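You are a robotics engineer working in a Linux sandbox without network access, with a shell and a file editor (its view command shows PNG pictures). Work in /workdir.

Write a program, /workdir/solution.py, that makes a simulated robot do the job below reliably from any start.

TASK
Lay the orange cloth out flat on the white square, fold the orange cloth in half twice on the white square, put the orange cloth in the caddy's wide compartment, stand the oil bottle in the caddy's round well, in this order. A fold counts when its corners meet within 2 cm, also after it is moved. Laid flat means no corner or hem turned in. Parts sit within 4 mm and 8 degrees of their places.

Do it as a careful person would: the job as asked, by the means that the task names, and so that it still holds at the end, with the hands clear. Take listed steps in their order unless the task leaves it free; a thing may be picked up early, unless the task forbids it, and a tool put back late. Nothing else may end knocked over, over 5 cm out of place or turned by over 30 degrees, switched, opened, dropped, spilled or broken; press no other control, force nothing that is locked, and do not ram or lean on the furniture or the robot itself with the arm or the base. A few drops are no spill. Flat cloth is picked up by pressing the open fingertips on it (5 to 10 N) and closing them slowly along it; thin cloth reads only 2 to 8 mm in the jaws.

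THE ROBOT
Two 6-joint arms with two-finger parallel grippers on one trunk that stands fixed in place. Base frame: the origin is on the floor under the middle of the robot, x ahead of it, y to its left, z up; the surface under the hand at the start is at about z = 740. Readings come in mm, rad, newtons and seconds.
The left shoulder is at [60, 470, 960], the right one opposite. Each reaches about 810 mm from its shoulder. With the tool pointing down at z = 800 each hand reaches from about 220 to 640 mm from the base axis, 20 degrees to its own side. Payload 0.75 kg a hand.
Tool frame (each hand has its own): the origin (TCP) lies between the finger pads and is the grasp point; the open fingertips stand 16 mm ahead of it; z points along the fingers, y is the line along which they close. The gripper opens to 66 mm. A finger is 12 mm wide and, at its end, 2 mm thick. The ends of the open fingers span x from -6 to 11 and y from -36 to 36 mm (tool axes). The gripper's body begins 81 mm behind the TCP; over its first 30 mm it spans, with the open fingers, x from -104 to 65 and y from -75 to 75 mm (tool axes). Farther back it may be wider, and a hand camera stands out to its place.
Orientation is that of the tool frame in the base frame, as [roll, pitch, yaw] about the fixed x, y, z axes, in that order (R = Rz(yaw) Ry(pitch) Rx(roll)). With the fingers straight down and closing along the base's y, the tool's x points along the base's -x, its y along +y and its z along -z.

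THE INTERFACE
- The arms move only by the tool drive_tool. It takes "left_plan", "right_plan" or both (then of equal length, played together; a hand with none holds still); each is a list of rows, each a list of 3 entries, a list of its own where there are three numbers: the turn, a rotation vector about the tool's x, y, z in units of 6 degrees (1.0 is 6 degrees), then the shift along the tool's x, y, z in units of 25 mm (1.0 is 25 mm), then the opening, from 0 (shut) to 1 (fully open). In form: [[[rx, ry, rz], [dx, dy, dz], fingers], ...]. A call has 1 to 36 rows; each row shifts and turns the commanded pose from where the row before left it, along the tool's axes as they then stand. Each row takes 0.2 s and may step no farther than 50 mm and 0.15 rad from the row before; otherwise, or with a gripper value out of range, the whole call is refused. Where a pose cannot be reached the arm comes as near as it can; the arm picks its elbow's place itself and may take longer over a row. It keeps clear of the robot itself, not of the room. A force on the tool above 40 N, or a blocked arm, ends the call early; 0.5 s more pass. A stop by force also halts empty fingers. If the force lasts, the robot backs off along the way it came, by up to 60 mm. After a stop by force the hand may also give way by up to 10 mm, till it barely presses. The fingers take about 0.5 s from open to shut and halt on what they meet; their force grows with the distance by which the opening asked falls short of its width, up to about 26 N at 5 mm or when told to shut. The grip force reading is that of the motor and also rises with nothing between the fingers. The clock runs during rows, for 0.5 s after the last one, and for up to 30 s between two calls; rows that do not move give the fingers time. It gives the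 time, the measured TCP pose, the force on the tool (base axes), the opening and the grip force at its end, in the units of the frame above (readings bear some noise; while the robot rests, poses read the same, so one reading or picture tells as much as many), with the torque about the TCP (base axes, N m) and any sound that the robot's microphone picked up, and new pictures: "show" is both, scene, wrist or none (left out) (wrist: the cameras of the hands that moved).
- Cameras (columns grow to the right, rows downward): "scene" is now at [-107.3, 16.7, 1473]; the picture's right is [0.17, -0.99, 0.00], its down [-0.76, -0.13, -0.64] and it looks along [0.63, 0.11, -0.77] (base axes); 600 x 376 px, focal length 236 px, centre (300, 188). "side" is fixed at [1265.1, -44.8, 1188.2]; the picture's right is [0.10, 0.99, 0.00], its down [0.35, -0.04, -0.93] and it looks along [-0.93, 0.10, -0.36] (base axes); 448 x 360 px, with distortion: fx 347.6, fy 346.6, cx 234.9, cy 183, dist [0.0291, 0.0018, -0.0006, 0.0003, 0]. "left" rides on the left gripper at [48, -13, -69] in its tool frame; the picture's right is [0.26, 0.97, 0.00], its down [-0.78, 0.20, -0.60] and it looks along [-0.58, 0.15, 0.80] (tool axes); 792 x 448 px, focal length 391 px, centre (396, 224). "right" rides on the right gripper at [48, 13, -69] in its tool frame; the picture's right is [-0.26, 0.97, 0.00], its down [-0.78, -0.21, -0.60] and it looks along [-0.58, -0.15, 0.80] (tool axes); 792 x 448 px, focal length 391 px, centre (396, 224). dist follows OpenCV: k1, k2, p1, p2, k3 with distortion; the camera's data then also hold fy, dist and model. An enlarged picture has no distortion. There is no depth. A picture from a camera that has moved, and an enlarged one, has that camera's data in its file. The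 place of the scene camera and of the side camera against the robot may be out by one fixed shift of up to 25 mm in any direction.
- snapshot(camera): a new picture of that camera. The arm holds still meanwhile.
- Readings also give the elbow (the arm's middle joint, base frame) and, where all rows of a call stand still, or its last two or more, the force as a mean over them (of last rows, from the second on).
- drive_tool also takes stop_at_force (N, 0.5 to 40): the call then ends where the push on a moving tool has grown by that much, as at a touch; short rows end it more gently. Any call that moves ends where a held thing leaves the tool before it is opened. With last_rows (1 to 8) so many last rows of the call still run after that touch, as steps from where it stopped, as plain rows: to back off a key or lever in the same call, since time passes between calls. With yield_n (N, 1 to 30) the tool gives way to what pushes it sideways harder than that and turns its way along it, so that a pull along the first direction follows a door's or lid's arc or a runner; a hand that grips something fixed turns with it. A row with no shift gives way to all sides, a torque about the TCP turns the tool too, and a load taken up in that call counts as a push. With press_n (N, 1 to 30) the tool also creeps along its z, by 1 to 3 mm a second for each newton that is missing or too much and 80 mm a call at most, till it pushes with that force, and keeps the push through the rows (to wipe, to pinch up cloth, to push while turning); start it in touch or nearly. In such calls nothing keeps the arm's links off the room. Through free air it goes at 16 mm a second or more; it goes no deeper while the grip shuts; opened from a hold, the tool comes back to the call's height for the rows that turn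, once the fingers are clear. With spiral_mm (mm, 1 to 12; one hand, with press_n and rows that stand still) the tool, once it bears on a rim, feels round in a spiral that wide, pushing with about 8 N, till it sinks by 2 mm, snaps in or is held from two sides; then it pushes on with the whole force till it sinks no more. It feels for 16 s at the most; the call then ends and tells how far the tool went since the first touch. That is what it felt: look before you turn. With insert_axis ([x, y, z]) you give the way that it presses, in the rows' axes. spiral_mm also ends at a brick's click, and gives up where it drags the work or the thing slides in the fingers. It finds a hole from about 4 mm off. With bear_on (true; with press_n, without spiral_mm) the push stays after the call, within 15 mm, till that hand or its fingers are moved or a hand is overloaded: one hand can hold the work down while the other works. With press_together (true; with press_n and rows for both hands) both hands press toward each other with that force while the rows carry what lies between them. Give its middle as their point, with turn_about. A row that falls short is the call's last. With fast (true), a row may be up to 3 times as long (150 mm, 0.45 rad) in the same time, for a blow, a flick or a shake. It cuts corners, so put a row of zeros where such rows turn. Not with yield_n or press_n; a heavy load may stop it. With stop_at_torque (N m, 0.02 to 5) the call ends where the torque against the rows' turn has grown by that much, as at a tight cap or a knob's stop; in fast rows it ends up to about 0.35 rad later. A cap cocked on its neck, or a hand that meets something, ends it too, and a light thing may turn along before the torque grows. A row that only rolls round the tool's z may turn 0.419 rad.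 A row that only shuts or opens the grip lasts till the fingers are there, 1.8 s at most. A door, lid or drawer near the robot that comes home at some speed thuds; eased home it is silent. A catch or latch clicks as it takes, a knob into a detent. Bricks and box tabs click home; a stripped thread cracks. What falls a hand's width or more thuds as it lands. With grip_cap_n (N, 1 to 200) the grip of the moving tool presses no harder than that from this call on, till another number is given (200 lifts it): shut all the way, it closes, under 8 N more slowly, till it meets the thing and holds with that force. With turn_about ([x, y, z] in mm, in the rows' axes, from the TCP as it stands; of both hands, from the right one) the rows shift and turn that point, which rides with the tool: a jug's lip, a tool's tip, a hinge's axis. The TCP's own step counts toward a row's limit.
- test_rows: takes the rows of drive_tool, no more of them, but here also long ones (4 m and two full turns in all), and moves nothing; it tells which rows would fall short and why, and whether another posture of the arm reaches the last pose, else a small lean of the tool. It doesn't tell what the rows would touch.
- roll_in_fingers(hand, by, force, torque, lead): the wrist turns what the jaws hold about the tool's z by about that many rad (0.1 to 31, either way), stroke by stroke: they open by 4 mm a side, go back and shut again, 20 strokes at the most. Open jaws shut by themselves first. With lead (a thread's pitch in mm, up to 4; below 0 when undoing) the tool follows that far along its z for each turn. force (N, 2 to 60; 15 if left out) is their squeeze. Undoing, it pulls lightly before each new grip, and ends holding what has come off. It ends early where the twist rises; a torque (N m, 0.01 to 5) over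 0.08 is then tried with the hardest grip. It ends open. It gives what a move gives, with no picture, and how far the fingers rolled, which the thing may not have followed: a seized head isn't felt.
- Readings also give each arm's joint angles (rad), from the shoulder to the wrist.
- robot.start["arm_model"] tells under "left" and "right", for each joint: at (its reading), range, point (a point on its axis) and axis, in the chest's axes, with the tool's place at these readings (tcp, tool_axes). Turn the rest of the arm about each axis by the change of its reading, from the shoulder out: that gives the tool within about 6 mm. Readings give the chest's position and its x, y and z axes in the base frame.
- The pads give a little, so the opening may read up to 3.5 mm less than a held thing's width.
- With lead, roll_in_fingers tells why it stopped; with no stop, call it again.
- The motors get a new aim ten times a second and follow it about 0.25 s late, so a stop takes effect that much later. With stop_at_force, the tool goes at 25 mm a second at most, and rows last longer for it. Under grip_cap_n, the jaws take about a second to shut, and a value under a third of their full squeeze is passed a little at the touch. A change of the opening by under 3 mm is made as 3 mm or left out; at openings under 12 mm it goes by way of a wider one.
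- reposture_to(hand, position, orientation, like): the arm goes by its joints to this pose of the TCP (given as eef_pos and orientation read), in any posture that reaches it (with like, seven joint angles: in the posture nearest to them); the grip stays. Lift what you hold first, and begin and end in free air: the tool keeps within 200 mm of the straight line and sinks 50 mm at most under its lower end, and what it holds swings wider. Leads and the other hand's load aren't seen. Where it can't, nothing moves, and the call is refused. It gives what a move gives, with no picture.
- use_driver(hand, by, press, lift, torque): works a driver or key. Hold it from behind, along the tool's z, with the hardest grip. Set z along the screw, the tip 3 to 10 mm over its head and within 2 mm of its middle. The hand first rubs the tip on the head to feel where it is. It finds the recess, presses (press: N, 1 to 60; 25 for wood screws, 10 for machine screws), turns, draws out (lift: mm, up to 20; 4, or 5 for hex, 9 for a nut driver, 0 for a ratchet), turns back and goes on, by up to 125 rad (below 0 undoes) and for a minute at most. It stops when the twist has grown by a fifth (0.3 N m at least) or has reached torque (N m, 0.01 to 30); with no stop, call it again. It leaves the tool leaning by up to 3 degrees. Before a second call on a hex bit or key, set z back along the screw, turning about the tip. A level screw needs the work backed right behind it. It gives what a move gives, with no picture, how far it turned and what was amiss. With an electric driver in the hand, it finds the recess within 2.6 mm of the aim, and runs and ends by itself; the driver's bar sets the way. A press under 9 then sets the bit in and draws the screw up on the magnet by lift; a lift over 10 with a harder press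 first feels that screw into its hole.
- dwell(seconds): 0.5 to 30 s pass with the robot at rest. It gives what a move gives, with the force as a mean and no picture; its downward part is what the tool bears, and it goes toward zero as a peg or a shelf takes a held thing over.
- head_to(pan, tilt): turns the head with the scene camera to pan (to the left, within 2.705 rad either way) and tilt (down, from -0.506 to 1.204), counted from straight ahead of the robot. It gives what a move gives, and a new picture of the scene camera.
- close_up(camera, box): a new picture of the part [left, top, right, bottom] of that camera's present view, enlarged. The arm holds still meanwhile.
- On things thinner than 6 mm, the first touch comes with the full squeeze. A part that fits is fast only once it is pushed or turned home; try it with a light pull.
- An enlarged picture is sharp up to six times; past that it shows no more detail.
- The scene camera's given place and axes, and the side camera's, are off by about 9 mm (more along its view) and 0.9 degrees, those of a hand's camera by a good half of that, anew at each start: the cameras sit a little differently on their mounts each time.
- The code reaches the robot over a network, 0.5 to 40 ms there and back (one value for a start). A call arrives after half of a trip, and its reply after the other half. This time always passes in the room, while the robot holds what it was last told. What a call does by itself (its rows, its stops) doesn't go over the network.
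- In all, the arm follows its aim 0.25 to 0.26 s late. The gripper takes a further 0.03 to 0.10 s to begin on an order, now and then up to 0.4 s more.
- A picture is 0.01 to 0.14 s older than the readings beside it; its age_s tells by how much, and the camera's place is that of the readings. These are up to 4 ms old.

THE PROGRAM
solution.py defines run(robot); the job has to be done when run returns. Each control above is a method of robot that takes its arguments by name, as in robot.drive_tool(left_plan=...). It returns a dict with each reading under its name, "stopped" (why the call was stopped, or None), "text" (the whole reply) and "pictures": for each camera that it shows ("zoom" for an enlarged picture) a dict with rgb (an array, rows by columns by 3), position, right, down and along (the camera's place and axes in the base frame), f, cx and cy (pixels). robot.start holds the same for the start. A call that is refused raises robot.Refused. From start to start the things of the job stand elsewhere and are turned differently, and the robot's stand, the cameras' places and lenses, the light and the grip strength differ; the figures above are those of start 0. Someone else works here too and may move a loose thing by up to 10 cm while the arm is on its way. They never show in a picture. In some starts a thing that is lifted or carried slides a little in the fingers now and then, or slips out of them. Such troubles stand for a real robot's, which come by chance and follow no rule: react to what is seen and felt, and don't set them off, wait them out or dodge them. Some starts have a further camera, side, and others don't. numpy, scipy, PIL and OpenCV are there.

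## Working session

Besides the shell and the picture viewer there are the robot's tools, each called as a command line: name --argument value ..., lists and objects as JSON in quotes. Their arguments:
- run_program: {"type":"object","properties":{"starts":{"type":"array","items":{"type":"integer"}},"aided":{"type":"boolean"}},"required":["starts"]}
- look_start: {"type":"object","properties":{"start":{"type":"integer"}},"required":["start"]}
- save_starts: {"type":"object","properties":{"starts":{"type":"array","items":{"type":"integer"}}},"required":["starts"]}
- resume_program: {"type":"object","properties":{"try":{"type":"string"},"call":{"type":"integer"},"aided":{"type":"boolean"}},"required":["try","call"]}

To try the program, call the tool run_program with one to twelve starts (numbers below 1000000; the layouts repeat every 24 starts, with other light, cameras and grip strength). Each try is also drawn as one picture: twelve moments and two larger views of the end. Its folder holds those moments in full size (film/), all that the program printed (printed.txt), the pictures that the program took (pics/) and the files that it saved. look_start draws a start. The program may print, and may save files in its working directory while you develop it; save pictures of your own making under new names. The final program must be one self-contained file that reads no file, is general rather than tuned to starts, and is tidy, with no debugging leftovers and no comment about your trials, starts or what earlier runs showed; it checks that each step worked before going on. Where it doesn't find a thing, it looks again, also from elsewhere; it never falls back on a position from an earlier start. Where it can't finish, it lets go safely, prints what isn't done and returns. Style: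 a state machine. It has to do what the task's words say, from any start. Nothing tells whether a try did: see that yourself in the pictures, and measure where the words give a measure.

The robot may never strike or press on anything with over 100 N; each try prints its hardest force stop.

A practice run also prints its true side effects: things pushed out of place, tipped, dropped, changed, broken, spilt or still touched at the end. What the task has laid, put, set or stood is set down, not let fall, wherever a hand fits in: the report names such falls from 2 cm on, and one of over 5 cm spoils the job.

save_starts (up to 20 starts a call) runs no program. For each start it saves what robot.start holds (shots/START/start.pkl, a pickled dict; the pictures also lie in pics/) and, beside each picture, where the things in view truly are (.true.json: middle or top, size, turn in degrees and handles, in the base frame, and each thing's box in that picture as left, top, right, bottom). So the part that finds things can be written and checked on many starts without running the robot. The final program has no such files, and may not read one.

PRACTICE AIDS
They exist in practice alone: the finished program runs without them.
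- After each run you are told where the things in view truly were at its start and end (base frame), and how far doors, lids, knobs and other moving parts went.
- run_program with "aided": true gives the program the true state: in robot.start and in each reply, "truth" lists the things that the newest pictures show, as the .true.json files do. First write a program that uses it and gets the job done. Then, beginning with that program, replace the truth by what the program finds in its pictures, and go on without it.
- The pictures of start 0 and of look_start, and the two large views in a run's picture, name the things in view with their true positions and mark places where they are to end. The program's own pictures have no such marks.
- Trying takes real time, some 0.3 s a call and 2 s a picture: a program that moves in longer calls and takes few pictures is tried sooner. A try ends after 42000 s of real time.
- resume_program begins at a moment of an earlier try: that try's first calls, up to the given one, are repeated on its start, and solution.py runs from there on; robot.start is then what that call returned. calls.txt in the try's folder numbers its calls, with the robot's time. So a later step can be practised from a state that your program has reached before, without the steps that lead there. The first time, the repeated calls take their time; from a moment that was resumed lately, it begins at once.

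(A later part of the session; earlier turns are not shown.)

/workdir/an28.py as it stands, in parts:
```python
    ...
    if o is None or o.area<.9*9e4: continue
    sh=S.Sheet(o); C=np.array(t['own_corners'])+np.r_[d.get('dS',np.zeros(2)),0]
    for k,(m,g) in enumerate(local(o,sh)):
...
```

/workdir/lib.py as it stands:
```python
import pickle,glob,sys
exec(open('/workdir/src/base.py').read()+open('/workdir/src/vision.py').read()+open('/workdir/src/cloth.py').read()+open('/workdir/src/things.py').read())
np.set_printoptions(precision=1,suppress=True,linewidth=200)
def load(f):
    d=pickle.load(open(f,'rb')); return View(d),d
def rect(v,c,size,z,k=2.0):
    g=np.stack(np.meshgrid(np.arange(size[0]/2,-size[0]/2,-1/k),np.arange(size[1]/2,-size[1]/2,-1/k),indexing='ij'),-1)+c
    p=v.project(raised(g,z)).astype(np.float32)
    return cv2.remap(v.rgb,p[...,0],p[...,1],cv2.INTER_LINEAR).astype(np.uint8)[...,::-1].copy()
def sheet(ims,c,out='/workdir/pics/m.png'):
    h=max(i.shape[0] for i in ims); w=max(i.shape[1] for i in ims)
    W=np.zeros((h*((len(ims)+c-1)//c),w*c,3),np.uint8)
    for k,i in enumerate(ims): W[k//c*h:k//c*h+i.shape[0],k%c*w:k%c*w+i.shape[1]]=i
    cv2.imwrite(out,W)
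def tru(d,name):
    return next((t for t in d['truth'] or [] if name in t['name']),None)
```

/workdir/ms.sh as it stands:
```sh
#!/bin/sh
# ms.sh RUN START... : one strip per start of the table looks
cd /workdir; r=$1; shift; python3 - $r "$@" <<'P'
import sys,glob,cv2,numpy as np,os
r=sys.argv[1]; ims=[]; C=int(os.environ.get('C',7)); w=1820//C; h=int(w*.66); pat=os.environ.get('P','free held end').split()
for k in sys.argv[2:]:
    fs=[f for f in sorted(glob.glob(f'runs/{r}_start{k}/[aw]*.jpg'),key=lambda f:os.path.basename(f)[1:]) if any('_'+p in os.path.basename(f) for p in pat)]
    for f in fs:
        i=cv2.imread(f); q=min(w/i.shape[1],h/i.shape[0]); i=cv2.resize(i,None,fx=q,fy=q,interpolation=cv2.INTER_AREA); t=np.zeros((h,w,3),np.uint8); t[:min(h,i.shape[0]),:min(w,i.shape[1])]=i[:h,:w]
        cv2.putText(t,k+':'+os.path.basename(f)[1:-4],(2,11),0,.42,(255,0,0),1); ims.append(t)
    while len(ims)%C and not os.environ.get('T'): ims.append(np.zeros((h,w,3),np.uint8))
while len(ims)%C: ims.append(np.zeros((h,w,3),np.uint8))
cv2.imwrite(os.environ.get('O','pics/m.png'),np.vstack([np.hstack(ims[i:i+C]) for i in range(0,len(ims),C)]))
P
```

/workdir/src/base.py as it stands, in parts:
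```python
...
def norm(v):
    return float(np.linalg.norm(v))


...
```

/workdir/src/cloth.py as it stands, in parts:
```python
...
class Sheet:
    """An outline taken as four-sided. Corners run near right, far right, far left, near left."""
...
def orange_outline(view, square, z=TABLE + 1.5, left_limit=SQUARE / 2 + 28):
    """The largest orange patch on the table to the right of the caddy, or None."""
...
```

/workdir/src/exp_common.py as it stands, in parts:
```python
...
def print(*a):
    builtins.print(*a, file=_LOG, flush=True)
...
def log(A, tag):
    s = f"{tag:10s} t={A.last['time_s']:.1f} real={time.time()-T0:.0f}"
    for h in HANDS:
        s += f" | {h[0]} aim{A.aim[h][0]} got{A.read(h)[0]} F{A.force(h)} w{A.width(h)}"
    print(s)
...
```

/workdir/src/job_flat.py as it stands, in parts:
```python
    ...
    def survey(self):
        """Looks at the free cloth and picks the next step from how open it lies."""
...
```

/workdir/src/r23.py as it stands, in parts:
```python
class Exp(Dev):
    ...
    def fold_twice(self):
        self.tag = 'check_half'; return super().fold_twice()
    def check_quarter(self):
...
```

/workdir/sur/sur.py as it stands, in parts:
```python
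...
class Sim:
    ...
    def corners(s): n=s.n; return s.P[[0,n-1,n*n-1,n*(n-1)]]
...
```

```bash
cd /workdir && cat > fm.sh <<'E'
#!/bin/sh
# fm.sh RUN STARTS : last flat look, hang, half, quarter, stowed per start
cd /workdir; python3 - "$@" <<'P'
from lib import *
import os
ims=[]; W=int(os.environ.get('W',300)); r=sys.argv[1]
for k in sys.argv[2:]:
    fs=sorted(glob.glob(f'runs/{r}_start{k}/a*.jpg'),key=lambda f:int(os.path.basename(f)[1:].split('_')[0])); hs=[n for n,f in enumerate(fs) if 'check_half' in f]
    if not hs: continue
    h=hs[-1]; pick=[fs[h-2],fs[h-1],fs[h]]+[f for f in fs[h+1:] if '_z' in f or 'hang' in f or 'stowed' in f][:3]
    for n in range(6):
        if n<len(pick):
            f=pick[n]; i=cv2.imread(f); q=min(W/i.shape[1],.7*W/i.shape[0]); i=cv2.resize(i,None,fx=q,fy=q,interpolation=cv2.INTER_AREA); cv2.putText(i,f[14:-4],(2,12),0,.45,(255,0,0),1)
        else: i=np.zeros((10,10,3),np.uint8)
        ims.append(i)
sheet(ims,6)
P
E
chmod +x fm.sh; ./fm.sh 028 6 7 8 12 14 16; for k in 6 7 8 12 14 16; do echo == $k; grep -B3 -A40 '## fold_once' runs/028_start$k/log.txt | grep 'LOOK\|shut_on\|sheet' | grep -v '_z \|hang' | cut -c1-150; done
```

```text
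== 6
LOOK 23 survey area 0.99 [[619, -155, 741], [324, -148, 741], [326, 160, 749], [618, 147, 741]] (0.96, 754.0) real 1594
   sheet sides [282.2 302.9 289.6 311.5] fill 1.003 gaps [0.  0.  2.5 0. ] wav [0.7 7.  1.2 1.5] yaw -0.03 mid [-29.   -8.7]
  hover<shut_on            t=225.2 | l [476.3 151.8 746.1] lag[-1.3  0.3 -1.4] F[0 2 4] w38.5 | r [ 474.5 -131.9  748.2] lag[2.  1.7 0.7] F[3 2 4] w38
  hover<shut_on            t=225.9 | l [477.8 151.  746.2] lag[-1.  -0.3 -1.3] F[-11   9   2] w38.5 | r [ 471.7 -133.7  745. ] lag[ 0.9  1.2 -2.5] F[1
  press_on<shut_on         t=227.5 | l [478.9 149.8 740.3] lag[ 0.1 -1.6 -0.2] F[ 8 -6 11] w37.4 | r [ 472.8 -133.7  741.9] lag[1.9 1.3 1.4] F[ 2  0 1
  shut_on<pinch            t=229.5 | l [476.7 149.3 740.2] lag[-2.  -2.   1.1] F[-5  2 13] w3.2 | r [ 472.7 -133.9  742. ] lag[1.8 1.1 1.3] F[ 2  2 12
LOOK 25 check_half area 0.49 [[488, -112, 741], [442, -121, 741], [468, 190, 741], [469, 201, 741]] (0.51, 763.0) real 1749
   sheet sides [147.2 332.  131.7 287. ] fill 0.977 gaps [ 0.   9.  10.4  0. ] wav [8.1 1.5 7.  6.6] yaw 0.02 mid [-89.4  32.3]
LOOK 26 check_quarter area 0.28 [[472, -127, 741], [433, -133, 741], [469, -101, 752], [465, -114, 752]] (0.29, 765.0) real 1847
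   sheet sides [164.2 174.3 153.9 148.8] fill 0.984 gaps [ 4.5 11.8  6.1  0. ] wav [8.5 1.2 1.  3.3] yaw -0.10 mid [-101.9  -53.5]
  press_on<shut_on         t=258.1 | l [411.1  27.5 743.5] lag[-1.2 -0.5  1.4] F[-2  2 13] w38.5
  shut_on<pinch            t=260.0 | l [414.3  16.8 742.2] lag[ 2.3  8.4 -3.7] F[-9 13  9] w9.4
LOOK 29 stowed None [[452, 245, 776], [418, 241, 787], [450, 278, 755], [443, 261, 770]] (0.23, 792.0) real 1980
== 7
LOOK 27 survey area 1.00 [[606, 185, 745], [317, 182, 751], [313, -125, 741], [611, -109, 742]] (0.98, 754.0) real 1795
   sheet sides [292.7 298.  296.9 308.4] fill 0.995 gaps [0.  1.3 3.8 5.7] wav [1.8 8.4 1.2 3.1] yaw 0.03 mid [ 10.5 -26.8]
  hover<shut_on            t=261.4 | l [444.4 176.7 745.8] lag[-5.6  0.6 -1.7] F[-3  2  3] w38.5 | r [ 453.2 -104.6  747.8] lag[-0.6  0.5  0.3] F[0 1 
  hover<shut_on            t=262.1 | l [452.1 175.6 747.9] lag[-2.4  0.1  0.4] F[-8  7  3] w38.5 | r [ 453.1 -104.7  747.6] lag[-1.2  0.8  0.1] F[0 1 
  hover<shut_on            t=262.8 | l [452.  175.9 746.8] lag[-0.9  0.1 -0.7] F[ 8 -6 -3] w38.5 | r [ 453.5 -106.   746.8] lag[-1.3 -0.2 -0.7] F[-9 -
  press_on<shut_on         t=264.5 | l [450.3 176.8 741.7] lag[-1.   0.9  1.2] F[-3  2 12] w38.5 | r [ 453.8 -105.   739.1] lag[-1.3  0.1 -1.4] F[ 4  
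  shut_on<pinch            t=266.4 | l [451.5 176.4 741.5] lag[0.2 0.5 1. ] F[ 4 -3 15] w2.6 | r [ 453.3 -104.3  738.9] lag[-1.7  0.8  1.1] F[-3 -2 11
LOOK 29 check_half area 0.48 [[486, 214, 744], [458, 184, 741], [482, -97, 743], [486, -96, 745]] (0.5, 761.0) real 1963
   sheet sides [145.1 314.  134.1 300.4] fill 0.991 gaps [0.  4.6 4.2 1.4] wav [0.7 2.4 3.9 1.4] yaw 0.02 mid [-29.6  -5.6]
LOOK 30 check_quarter area 0.27 [[468, -126, 741], [463, -91, 763], [477, -104, 742], [480, -104, 744]] (0.27, 763.0) real 2055
   sheet sides [148.3 174.4 145.7 156.4] fill 0.988 gaps [ 4.8 13.1  1.8  0. ] wav [1.1 4.2 0.6 1. ] yaw -0.06 mid [-37.9 -98.2]
  press_on<shut_on         t=296.1 | l [407.6  29.8 744.3] lag[-3.  -0.3  2.2] F[ 4 -5 13] w38.5
  shut_on<pinch            t=298.0 | l [412.5  18.7 743.2] lag[ 1.9  8.3 -3.5] F[-7 11  8] w8.3
LOOK 33 stowed None [[467, 339, 761], [463, 320, 753], [476, 307, 777], [478, 321, 773]] (0.21, 783.0) real 2179
== 8
LOOK 26 survey area 1.00 [[268, 151, 741], [553, 145, 741], [556, -160, 749], [274, -155, 747]] (0.96, 751.0) real 1727
   sheet sides [285.8 301.8 282.9 311.8] fill 0.987 gaps [3.7 0.  6.4 0. ] wav [1.6 6.3 4.1 2.4] yaw -0.02 mid [ 15.2 -16.5]
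  hover<shut_on            t=230.8 | l [417.8 134.3 747.4] lag[-0.7 -1.5 -0.1] F[ 0 -1  3] w36.0 | r [ 414.6 -147.4  748.8] lag[-1.   1.6  1.3] F[1 2 
  hover<shut_on            t=231.5 | l [418.4 135.4 747.2] lag[-0.7 -1.6 -0.3] F[-2  2  2] w36.0 | r [ 415.9 -149.4  748.3] lag[-0.6  0.9  0.8] F[2 2 
  press_on<shut_on         t=233.2 | l [418.5 136.8 739.9] lag[-0.7 -0.2 -0.6] F[-1  2  9] w36.0 | r [ 415.4 -149.9  741.6] lag[-1.1  0.3  1.1] F[ 0  
  shut_on<pinch            t=235.2 | l [417.  136.2 739.6] lag[-2.1 -0.8  0.9] F[-3  3 14] w4.3 | r [ 416.6 -150.9  741.5] lag[ 0.1 -0.7  1.1] F[-2 -1
LOOK 28 check_half area 0.48 [[468, 199, 743], [473, 193, 742], [473, -115, 760], [470, -113, 747]] (0.5, 764.0) real 1902
   sheet sides [143.5 328.8 136.2 299.6] fill 1.000 gaps [ 0.   0.  18.8  1.5] wav [1.1 2.8 9.7 4.8] yaw 0.02 mid [12.9 29.4]
LOOK 29 check_quarter area 0.27 [[470, -124, 750], [455, -136, 750], [465, -128, 750], [461, -124, 747]] (0.26, 759.0) real 1991
   sheet sides [161.5 166.  153.1 157.5] fill 1.008 gaps [ 1.4 12.3  1.2  1.7] wav [1.  5.  0.5 1.5] yaw -0.04 mid [ -0.5 -63.7]
  press_on<shut_on         t=265.1 | l [404.2   9.8 743. ] lag[-2.3 -0.7  0.9] F[ 2 -2 12] w38.3
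  shut_on<pinch            t=267.1 | l [408.5  -1.8 742.1] lag[ 2.3  7.3 -3.2] F[-8 13 11] w7.9
LOOK 32 stowed None [[402, 246, 775], [381, 255, 795], [391, 251, 785], [387, 248, 780]] (0.22, 804.0) real 2109
== 12
LOOK 21 survey area 1.03 [[411, 149, 750], [413, -141, 741], [728, -134, 741], [723, 153, 741]] (1.0, 750.0) real 1540
   sheet sides [308.8 291.4 314.8 292.7] fill 0.998 gaps [0.  2.  4.8 1. ] wav [1.1 3.4 0.9 0.6] yaw -0.01 mid [-31.1  -3.1]
  hover<shut_on            t=247.7 | l [565.8 133.5 748.8] lag[-2.7  0.2 -1.4] F[-4  2  4] w39.3 | r [ 566.1 -125.2  754.2] lag[0.7 0.4 4.2] F[ 0 -1  
  hover<shut_on            t=248.4 | l [568.5 131.4 750.8] lag[-2.1 -1.7  0.6] F[-17   9   4] w39.3 | r [ 566.1 -125.6  752.6] lag[1.2 0.3 2.6] F[ 5  
  hover<shut_on            t=249.1 | l [566.6 133.5 746.9] lag[-3.9 -1.1 -3.3] F[15 -9 -4] w39.3 | r [ 564.8 -125.6  751.3] lag[0.5 0.2 1.3] F[21 12 -
  press_on<shut_on         t=250.8 | l [569.  134.  741.2] lag[-3.  -0.5 -1.9] F[-13   6  11] w38.0 | r [ 564.9 -125.5  743.7] lag[0.2 0.3 0.7] F[-10 
  shut_on<pinch            t=252.8 | l [570.4 134.  741. ] lag[-1.6 -0.5  1. ] F[-12   6  12] w3.6 | r [ 564.9 -125.8  743.6] lag[ 0.2 -0.   1.1] F[10
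LOOK 23 check_half area 0.48 [[575, 188, 741], [566, -104, 752], [579, -100, 746], [576, 188, 742]] (0.49, 760.0) real 1696
   sheet sides [147.2 291.4 144.9 286. ] fill 0.982 gaps [0.  1.7 4.4 3.9] wav [ 1.6  1.7 17.8  2.7] yaw -0.01 mid [-92.2  29.3]
LOOK 24 check_quarter area 0.28 [[581, -107, 760], [558, -110, 750], [571, -108, 746], [565, -116, 763]] (0.26, 763.0) real 1794
   sheet sides [176.4 150.7 171.8 149.7] fill 1.009 gaps [10.   6.8  3.1  0.6] wav [1.5 7.3 0.4 0.6] yaw -0.03 mid [-96.6 -55.1]
  press_on<shut_on         t=283.3 | l [503.7  11.4 747. ] lag[-2.9  0.7  3.3] F[ 6 -4 15] w39.9
  shut_on<pinch            t=285.2 | l [504.4  -0.1 744.5] lag[-1.2  8.1 -7.8] F[-11  14   7] w7.6
LOOK 27 stowed None [[644, 297, 762], [631, 288, 748], [634, 291, 748], [631, 291, 762]] (0.26, 764.0) real 1969
== 14
LOOK 14 survey area 1.02 [[312, -154, 741], [327, 130, 741], [628, 145, 741], [629, -147, 741]] (1.0, 748.0) real 892
   sheet sides [312.9 295.3 315.5 291.6] fill 1.001 gaps [0.  2.  6.1 6.5] wav [1.3 2.8 0.7 1.2] yaw 0.00 mid [-29.  -12.5]
  hover<shut_on            t=132.8 | l [470.1 137.7 751.3] lag[-0.4 -0.2  3.8] F[2 0 4] w38.5 | r [ 465.8 -133.9  748. ] lag[-1.1 -0.4  0.5] F[-2 -2  
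  hover<shut_on            t=133.5 | l [469.5 138.1 749.6] lag[-1.3  0.1  2.1] F[-1  0  3] w38.5 | r [ 467.  -132.7  747.5] lag[-0.8  0.5  0. ] F[-9 -
  hover<shut_on            t=134.2 | l [470.1 138.2 749.1] lag[-1.6  0.4  1.6] F[-11   8   3] w38.5 | r [ 467.1 -132.6  747.5] lag[-0.6  1.2  0. ] F[-
  press_on<shut_on         t=135.3 | l [470.4 138.2 741. ] lag[-1.2  0.4  0.5] F[ 7 -6 13] w38.5 | r [ 467.1 -133.4  739.2] lag[-0.6  0.4 -1.3] F[ 8  
  shut_on<pinch            t=137.2 | l [469.4 137.1 740.9] lag[-2.3 -0.7  1.1] F[-4  3 12] w3.2 | r [ 466.8 -133.5  739.3] lag[-0.9  0.3  1.2] F[-5 -4
LOOK 16 check_half area 0.48 [[486, -108, 741], [472, 176, 743], [489, 191, 741], [489, -104, 741]] (0.49, 761.0) real 1034
   sheet sides [151.7 301.5 140.1 290.7] fill 0.988 gaps [0.  3.5 4.8 2.8] wav [ 0.6  2.4 17.5  3.8] yaw 0.00 mid [-83.6  31.9]
LOOK 17 check_quarter area 0.27 [[485, -109, 741], [472, -98, 747], [478, -124, 741], [487, -107, 742]] (0.27, 761.0) real 1129
   sheet sides [164.9 159.9 168.5 147. ] fill 0.999 gaps [ 4.7 15.   2.1  2.5] wav [1.2 8.4 0.6 0.6] yaw -0.05 mid [-87.8 -53.8]
  press_on<shut_on         t=166.2 | l [415.   20.5 744.1] lag[ 0.1 -0.5  2. ] F[ 6 -4 12] w39.8
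  shut_on<pinch            t=168.1 | l [416.4  10.4 742.5] lag[ 1.9  9.  -4. ] F[-9 14  9] w9.8
LOOK 20 stowed None [[537, 297, 747], [527, 320, 753], [527, 289, 752], [537, 296, 749]] (0.25, 779.0) real 1253
== 16
LOOK 14 survey area 1.02 [[373, -113, 751], [667, -111, 741], [666, 191, 751], [375, 196, 750]] (1.0, 752.0) real 940
   sheet sides [294.3 301.2 298.2 317.7] fill 0.998 gaps [4.2 1.2 0.  4.2] wav [0.9 7.  0.8 1.6] yaw 0.00 mid [-30.3 -19.3]
  hover<shut_on            t=152.8 | l [517.3 189.5 747.6] lag[0.6 1.3 0.1] F[-1  0  4] w38.9 | r [516.6 -97.2 751.3] lag[-0.1  0.4  3.1] F[2 2 4] w38
  hover<shut_on            t=153.6 | l [516.4 189.3 746.6] lag[ 0.2  2.1 -0.9] F[-7  5  3] w38.9 | r [516.3 -97.6 749.5] lag[-0.5  0.3  1.3] F[-11 -10
  hover<shut_on            t=154.3 | l [516.9 188.  746.8] lag[ 0.5  1.6 -0.7] F[-12   7   4] w38.9 | r [516.7 -97.3 748.1] lag[-0.4  0.6 -0.1] F[1 2 
  press_on<shut_on         t=156.0 | l [517.4 187.5 740.1] lag[ 0.9  1.1 -0.4] F[-4  2 11] w37.8 | r [516.  -98.2 740.2] lag[-1.1 -0.3 -1. ] F[11  9 1
  shut_on<pinch            t=157.9 | l [515.4 186.8 740. ] lag[-1.1  0.4  1.2] F[-8  5 12] w4.2 | r [515.8 -98.5 740.2] lag[-1.3 -0.5  1.2] F[-8 -6 10
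LOOK 16 check_half area 0.49 [[511, -101, 741], [514, -102, 742], [516, 211, 754], [513, 213, 741]] (0.5, 762.0) real 1090
   sheet sides [146.6 316.7 130.4 305.6] fill 0.994 gaps [0.  5.3 0.  1.4] wav [0.4 1.4 4.  3.2] yaw -0.01 mid [-99.1  -6.6]
LOOK 17 check_quarter area 0.28 [[509, -103, 741], [512, -105, 742], [498, -122, 741], [508, -101, 757]] (0.27, 760.0) real 1183
   sheet sides [151.9 173.1 151.  154.3] fill 0.989 gaps [ 3.6 17.5  1.   1.8] wav [4.  5.8 0.6 0.6] yaw -0.03 mid [-107.5  -94.1]
  press_on<shut_on         t=187.7 | l [444.3  34.8 742.3] lag[ 0.6 -0.4  0.2] F[ 6 -7 11] w40.3
  shut_on<pinch            t=190.1 | l [447.2  24.8 740.2] lag[ 3.1  9.4 -4.5] F[-10  13  10] w8.7
LOOK 20 stowed None [[588, 321, 747], [590, 320, 748], [577, 313, 748], [585, 336, 764]] (0.27, 768.0) real 1329
```

View /workdir/pics/m.png

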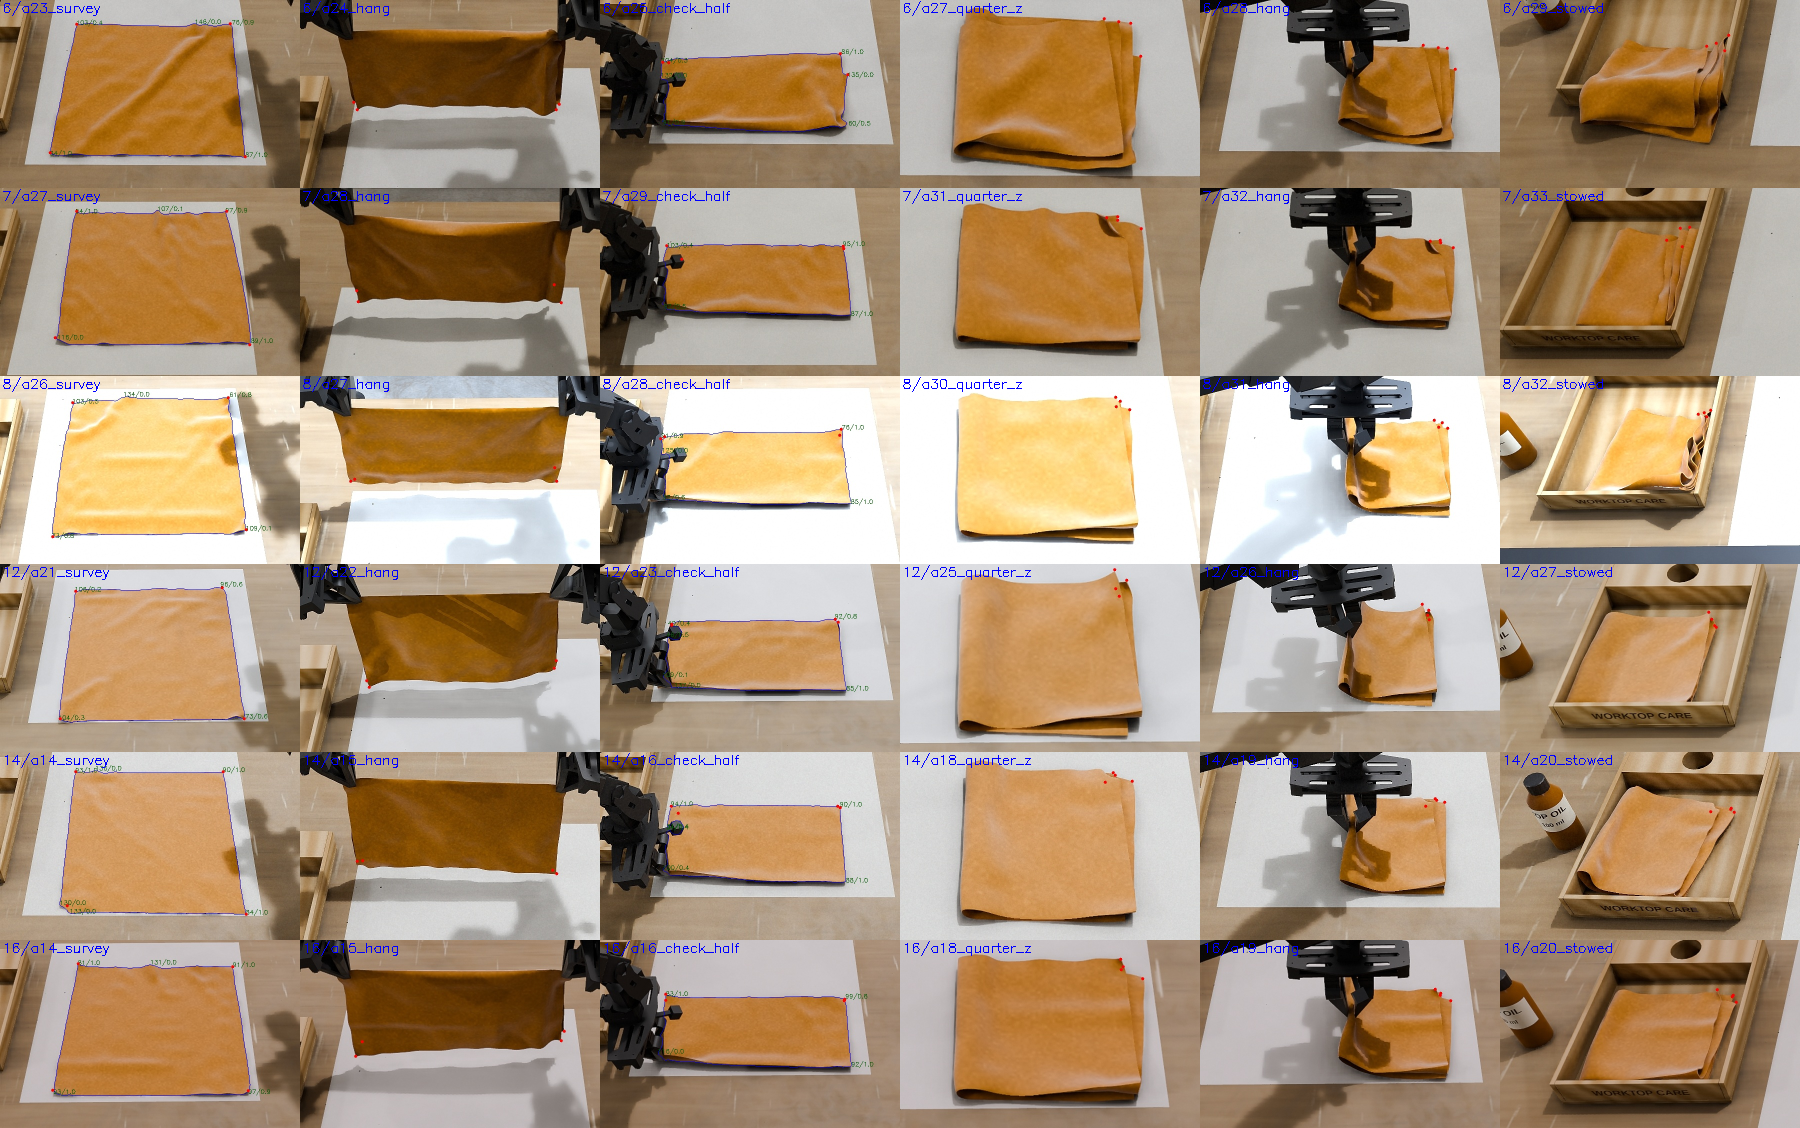

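```bash
cd /workdir
for k in 6 7 8 12 14 16; do echo == $k; grep -A14 '## take_spine' runs/028_start$k/log.txt | grep 'stow_cloth<\|put_down\|STOP\|hand->' | cut -c1-170; python3 - $k <<'P'
from lib import *
f=glob.glob(f'runs/028_start{sys.argv[1]}/v*stowed.pkl')[0]; v,d=load(f); print(d['well'],d['caddy_yaw'],d['square'])
P
done; C=10 T=1 P="take_tail take_apex survey take_tip" ./ms.sh 028 3 5 9 11
```

```text
== 6
  stow_cloth<<module>      t=260.9 | l [413.5  34.2 775.9] lag[ 1.1  0.9 -4.1] F[ 0 -1 -6] w7.6
   hand->corners {'left': [159, 154, 126, 141]}
  put_down<stow_cloth      t=265.3 | l [396.7 391.5 762.2] lag[ 3.6 -0.4  2.2] F[ 7 -2  6] w5.2
[515.8 313.7] -0.04999999999999938 [504.1  15.2]
== 7
  stow_cloth<<module>      t=299.0 | l [410.5  37.7 776.2] lag[-0.2  2.2 -3.8] F[ 2  0 -6] w7.3
   hand->corners {'left': [158, 119, 144, 144]}
  put_down<stow_cloth      t=303.6 | l [410.1 398.5 760.7] lag[-0.4  0.8  0.7] F[1 0 4] w7.3
[531.7 317. ] -0.0699999999999994 [441.7  59.7]
== 8
  stow_cloth<<module>      t=268.0 | l [405.4  15.7 773.1] lag[-1.1 -0.2 -6.9] F[ 0  0 -5] w6.6
   hand->corners {'left': [141, 150, 148, 142]}
  put_down<stow_cloth      t=273.0 | l [351.2 363.7 760.4] lag[-0.5  0.5  0.4] F[0 0 3] w6.6
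[455.5 261.1] -0.25999999999999956 [402.1   7.5]
== 12
  stow_cloth<<module>      t=286.7 | l [506.   16.4 780.1] lag[-0.  -0.4  0.1] F[ 11 -11  -5] w4.0
   hand->corners {'left': [129, 127, 134, 128]}
  put_down<stow_cloth      t=291.5 | l [574.2 405.6 760.5] lag[-2.  -0.2  0.5] F[ 0 -1  4] w4.0
[702.6 333.7] 6.661338147750939e-16 [598.    4.7]
== 14
  stow_cloth<<module>      t=169.0 | l [413.4  27.9 771.7] lag[-1.6  1.5 -8.3] F[ 1 -2 -6] w9.0
   hand->corners {'left': [144, 120, 149, 143]}
  put_down<stow_cloth      t=173.8 | l [491.4 425.8 767.1] lag[  1.3 -12.    7.1] F[-14  -4  15] w8.5
[599.8 342. ] -0.1999999999999995 [497.7  12.2]
== 16
  stow_cloth<<module>      t=191.2 | l [445.1  41.6 775.3] lag[ 1.4  1.2 -4.7] F[ 0  0 -3] w7.8
   hand->corners {'left': [144, 146, 153, 133]}
  put_down<stow_cloth      t=196.2 | l [518.1 463.1 761.4] lag[0.1 2.  1.4] F[1 0 4] w7.8
[645.9 391.6] 0.020000000000000684 [547.3  61.3]
```

View /workdir/pics/m.png

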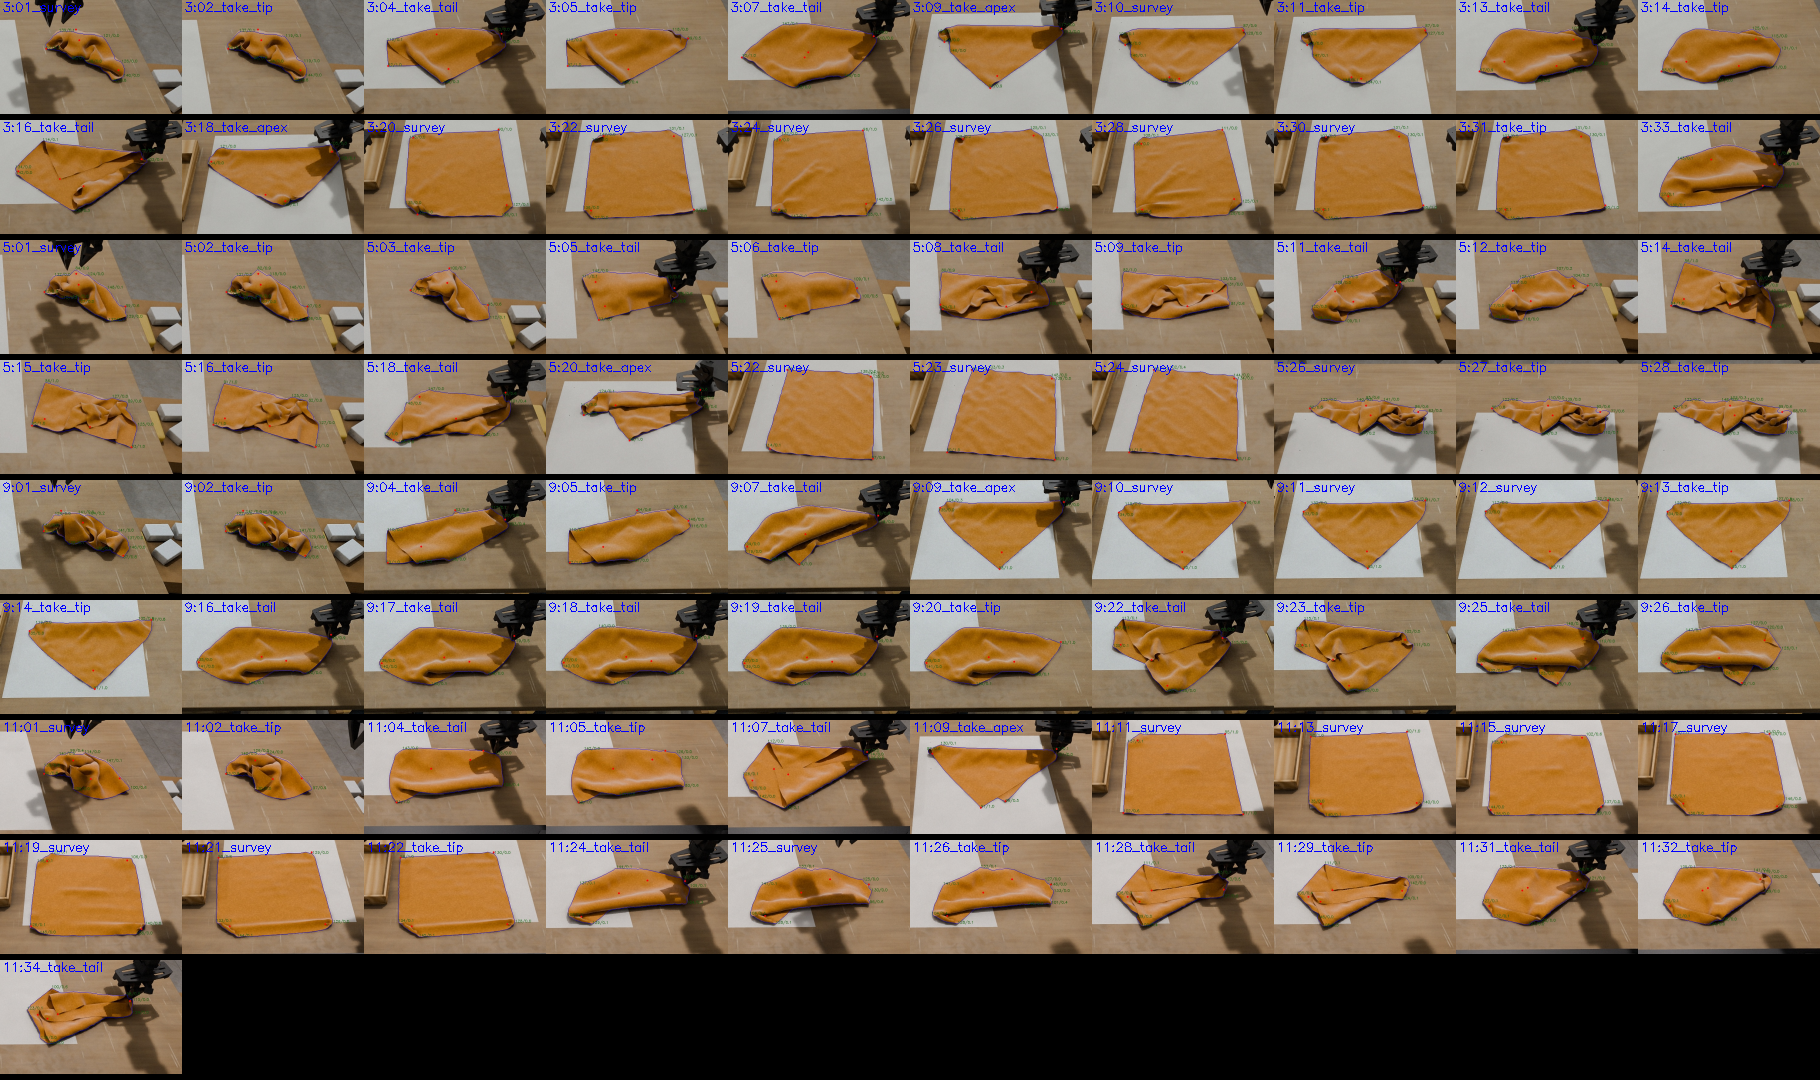

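```bash
cd /workdir && cat > pz.py <<'P'
import re,glob,sys,numpy as np
for d in sorted(glob.glob(f'runs/{sys.argv[1]}_start*'),key=lambda d:int(d.split('start')[1])):
    L=open(d+'/log.txt').read().split('\n'); out={'l':[],'r':[]}; st=''
    for i,l in enumerate(L):
        if l.startswith('##'): st=l.split()[1].replace('take_','')[:2]
        if 'shut_on<pinch' in l and 'press_on' not in l and 'hover' not in l:
            pl=next(x for x in L[i::-1] if 'press_on' in x)
            for h,p,lag,F,w in re.findall(r'\| (\w) \[(.*?)\] lag\[(.*?)\] F\[(.*?)\] w([\d.]+)',l):
                m=re.search(r'\| '+h+r' \[(.*?)\] lag\[(.*?)\] F\[(.*?)\]',pl)
                z=float(m.group(1).split()[2]); f0=m.group(3).split()[2]
                out[h].append(f"{st}:{z-740:.0f}/{f0}/{F.split()[2]}/{float(w):.1f}" + ('*' if float(w)<1.45 else ''))
    print(d[5:]); 
    for h in 'lr': print('  ',h,' '.join(out[h]))
P
python3 pz.py 028 | grep -A2 'start9\|start10\|start5\|start3'; python3 pz.py 028 | tr ' ' '\n' | grep ':' | awk -F'[:/]' '{n[$1]++; if ($0 ~ /\*/) m[$1]++} END{for (k in n) print k, n[k], m[k]}'; sed -n '/## take_apex/,/## survey/p' runs/028_start9/log.txt | cut -c1-180 | head -20
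```

```text
028_start3
   l ta:3/11/13/3.4 ap:1/10/14/0.0* ap:1/11/14/3.4 ta:6/9/10/0.0* ta:6/10/14/3.1 ap:2/11/13/2.9 he:2/12/12/3.4 he:4/15/9/2.1 he:2/12/14/3.6 he:4/11/10/2.1 he:2/8/13/3.9 ta:1/9/12/3.4
   r ti:4/15/13/3.9 ti:2/14/11/2.6 ti:2/12/14/2.6 ti:2/13/10/2.1 he:4/10/10/3.1 he:3/11/12/3.6 he:4/10/10/1.8 he:5/9/8/3.6 he:6/9/8/3.1 ti:4/8/13/3.9
028_start5
   l ta:8/11/13/4.8 ap:4/9/14/2.5 he:2/10/11/0.0* he:2/10/10/2.2
   r ti:3/14/10/0.0* ti:1/13/10/0.0* ti:0/13/12/3.2 ti:0/12/12/2.5 ti:1/12/13/4.2 ti:2/13/15/8.5 ti:0/14/12/1.5 ti:1/13/13/1.8 he:3/10/10/3.0
--
028_start9
   l ta:2/11/14/2.3 ap:2/12/13/0.0* ap:1/11/13/1.5 he:4/3/3/0.0* he:7/4/3/0.0* he:7/4/3/0.0* he:8/4/4/0.0* ta:5/2/2/0.0* ta:3/3/3/0.0* ta:6/4/3/0.0* ta:5/3/2/0.0* ta:7/3/3/0.0* ta:4/4/2/0.0* ta:5/3/4/0.0* ta:5/2/2/0.0* ta:7/3/3/0.0* ta:6/4/3/0.0*
   r ti:3/14/12/3.0 ti:-1/16/15/2.3 he:8/2/4/1.1* he:4/4/5/1.9 he:8/3/2/2.3 ti:4/3/3/0.0* ti:6/3/3/0.0* ti:6/2/1/2.3 ti:7/3/1/0.0* ti:4/3/2/3.0 ti:5/3/2/3.0 ti:4/4/4/2.7
028_start10
   l ta:5/12/7/2.1 ap:7/6/2/1.8 he:8/2/1/2.1 he:10/3/-1/1.8 he:7/3/4/0.0* he:6/3/4/1.8 he:8/3/2/0.0* he:7/3/3/0.0* he:5/2/4/1.8
   r ti:4/13/10/4.5 ti:0/13/9/2.4 ti:1/11/10/2.1 ti:0/11/11/3.1 he:2/3/4/0.7* he:3/4/3/1.0* he:9/3/0/0.0* he:8/3/0/0.0* he:6/3/3/0.0* he:8/5/4/0.0* he:6/3/3/0.0* he:8/4/3/1.4* he:7/3/3/1.4* he:6/4/4/1.8
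ti 66 14
ap 15 2
fo 12 
ta 35 14
sp 6 
he 71 24
## take_apex 73.3 call 50
LOOK 9 take_apex area 0.62 [[388, 25, 741], [608, 204, 748], [442, 19, 741], [613, -171, 759]] (0.56, 770.0) real 543
  PINCH [('l', [401.0, 22.0], 'yaw -1.56 tilt 0.11 askew 0.00 op 30', 2)]
  pinch<logged_pinch       t=80.7 | l [400.3  16.  753.5] lag[-0.4 -1.3 -0. ] F[ 2 -3  4] w29.6
  press_on<shut_on         t=81.9 | l [399.8  16.1 741.5] lag[-0.9 -1.2 -0. ] F[-2  3 12] w29.6
  shut_on<pinch            t=83.8 | l [409.6  15.3 741.5] lag[-6.  -2.1  1.3] F[-6  5 13] w0.0
  pinch<logged_pinch       t=85.2 | l [409.6  17.6 756. ] lag[ 0.9  0.3 -1.6] F[ 12 -15  -5] w40.3
  press_on<shut_on         t=86.3 | l [408.8  17.9 741. ] lag[ 0.2  0.6 -0.5] F[-4  6 11] w40.3
  shut_on<pinch            t=88.2 | l [419.9  15.2 741.2] lag[-8.8 -2.4  1.4] F[-9  9 13] w1.5
## lay_open 88.2 call 59
  STOP drive_tool stopped in row 2 (left hand): the held thing left the tool; the commanded pose is now the measured one []
  lay<lay_open             t=89.8 | l [425.9  10.  782.9] lag[0. 0. 0.] F[0 0 0] w0.0 | r [ 607.5 -168.6  785.5] lag[0. 0. 0.] F[9 5 0] w1.1
## survey 92.6 call 62
```

```bash
cd /workdir; cat > cm.py <<'P'
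# cm.py RUN STARTS: corner crops of each open survey
from lib import *
import os,re
ims=[]; Q=int(os.environ.get('Q',110))
for k in sys.argv[2:]:
    D=f'runs/{sys.argv[1]}_start{k}'; last={}; act=''
    for l in open(D+'/log.txt'):
        if l.startswith('##') and 'survey' not in l: act=l.split()[1][:6]
        if l.startswith('LOOK'): last[int(l.split()[1])]=act
    for f in sorted(glob.glob(D+'/v*survey.pkl')):
        v,d=load(f); o=orange_outline(v,d['square'])
        if o is None or o.area<.85*9e4: continue
        sh=Sheet(o); n=int(os.path.basename(f)[1:].split('_')[0]); t=[]; C=np.array(d['truth']['own_corners'])+np.r_[d['dS'],0]
        for j in (2,1,3,0):
            c=sh.corners[j]+22*sh.inward[j]; i=rect(v,c,(84,84),742,Q/84)[:Q,:Q]; q=np.argmin(np.linalg.norm(C[:,:2]-sh.corners[j],axis=1)); T=C[q]
            cv2.circle(i,(int(Q/2-(T[1]-c[1])*Q/84),int(Q/2-(T[0]-c[0])*Q/84)),2,(0,0,255),-1)
            cv2.putText(i,'%s g%d z%d'%('ABCD'[q],sh.gaps[j],T[2]-741),(2,Q-4) if j in (1,2) else (2,22),0,.36,(120,0,0),1); t.append(i)
        im=np.vstack([np.hstack(t[:2]),np.hstack(t[2:])]); cv2.putText(im,f'{k}/{n} {last[n]} {o.area/9e4:.2f}',(2,11),0,.42,(255,0,0),1); ims.append(cv2.copyMakeBorder(im,0,3,0,3,0))
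sheet(ims,1790//(2*Q+3))
P
python3 cm.py 028 3 5 6 7 8 10 11 12 14 16
```

```text
(no output)
```

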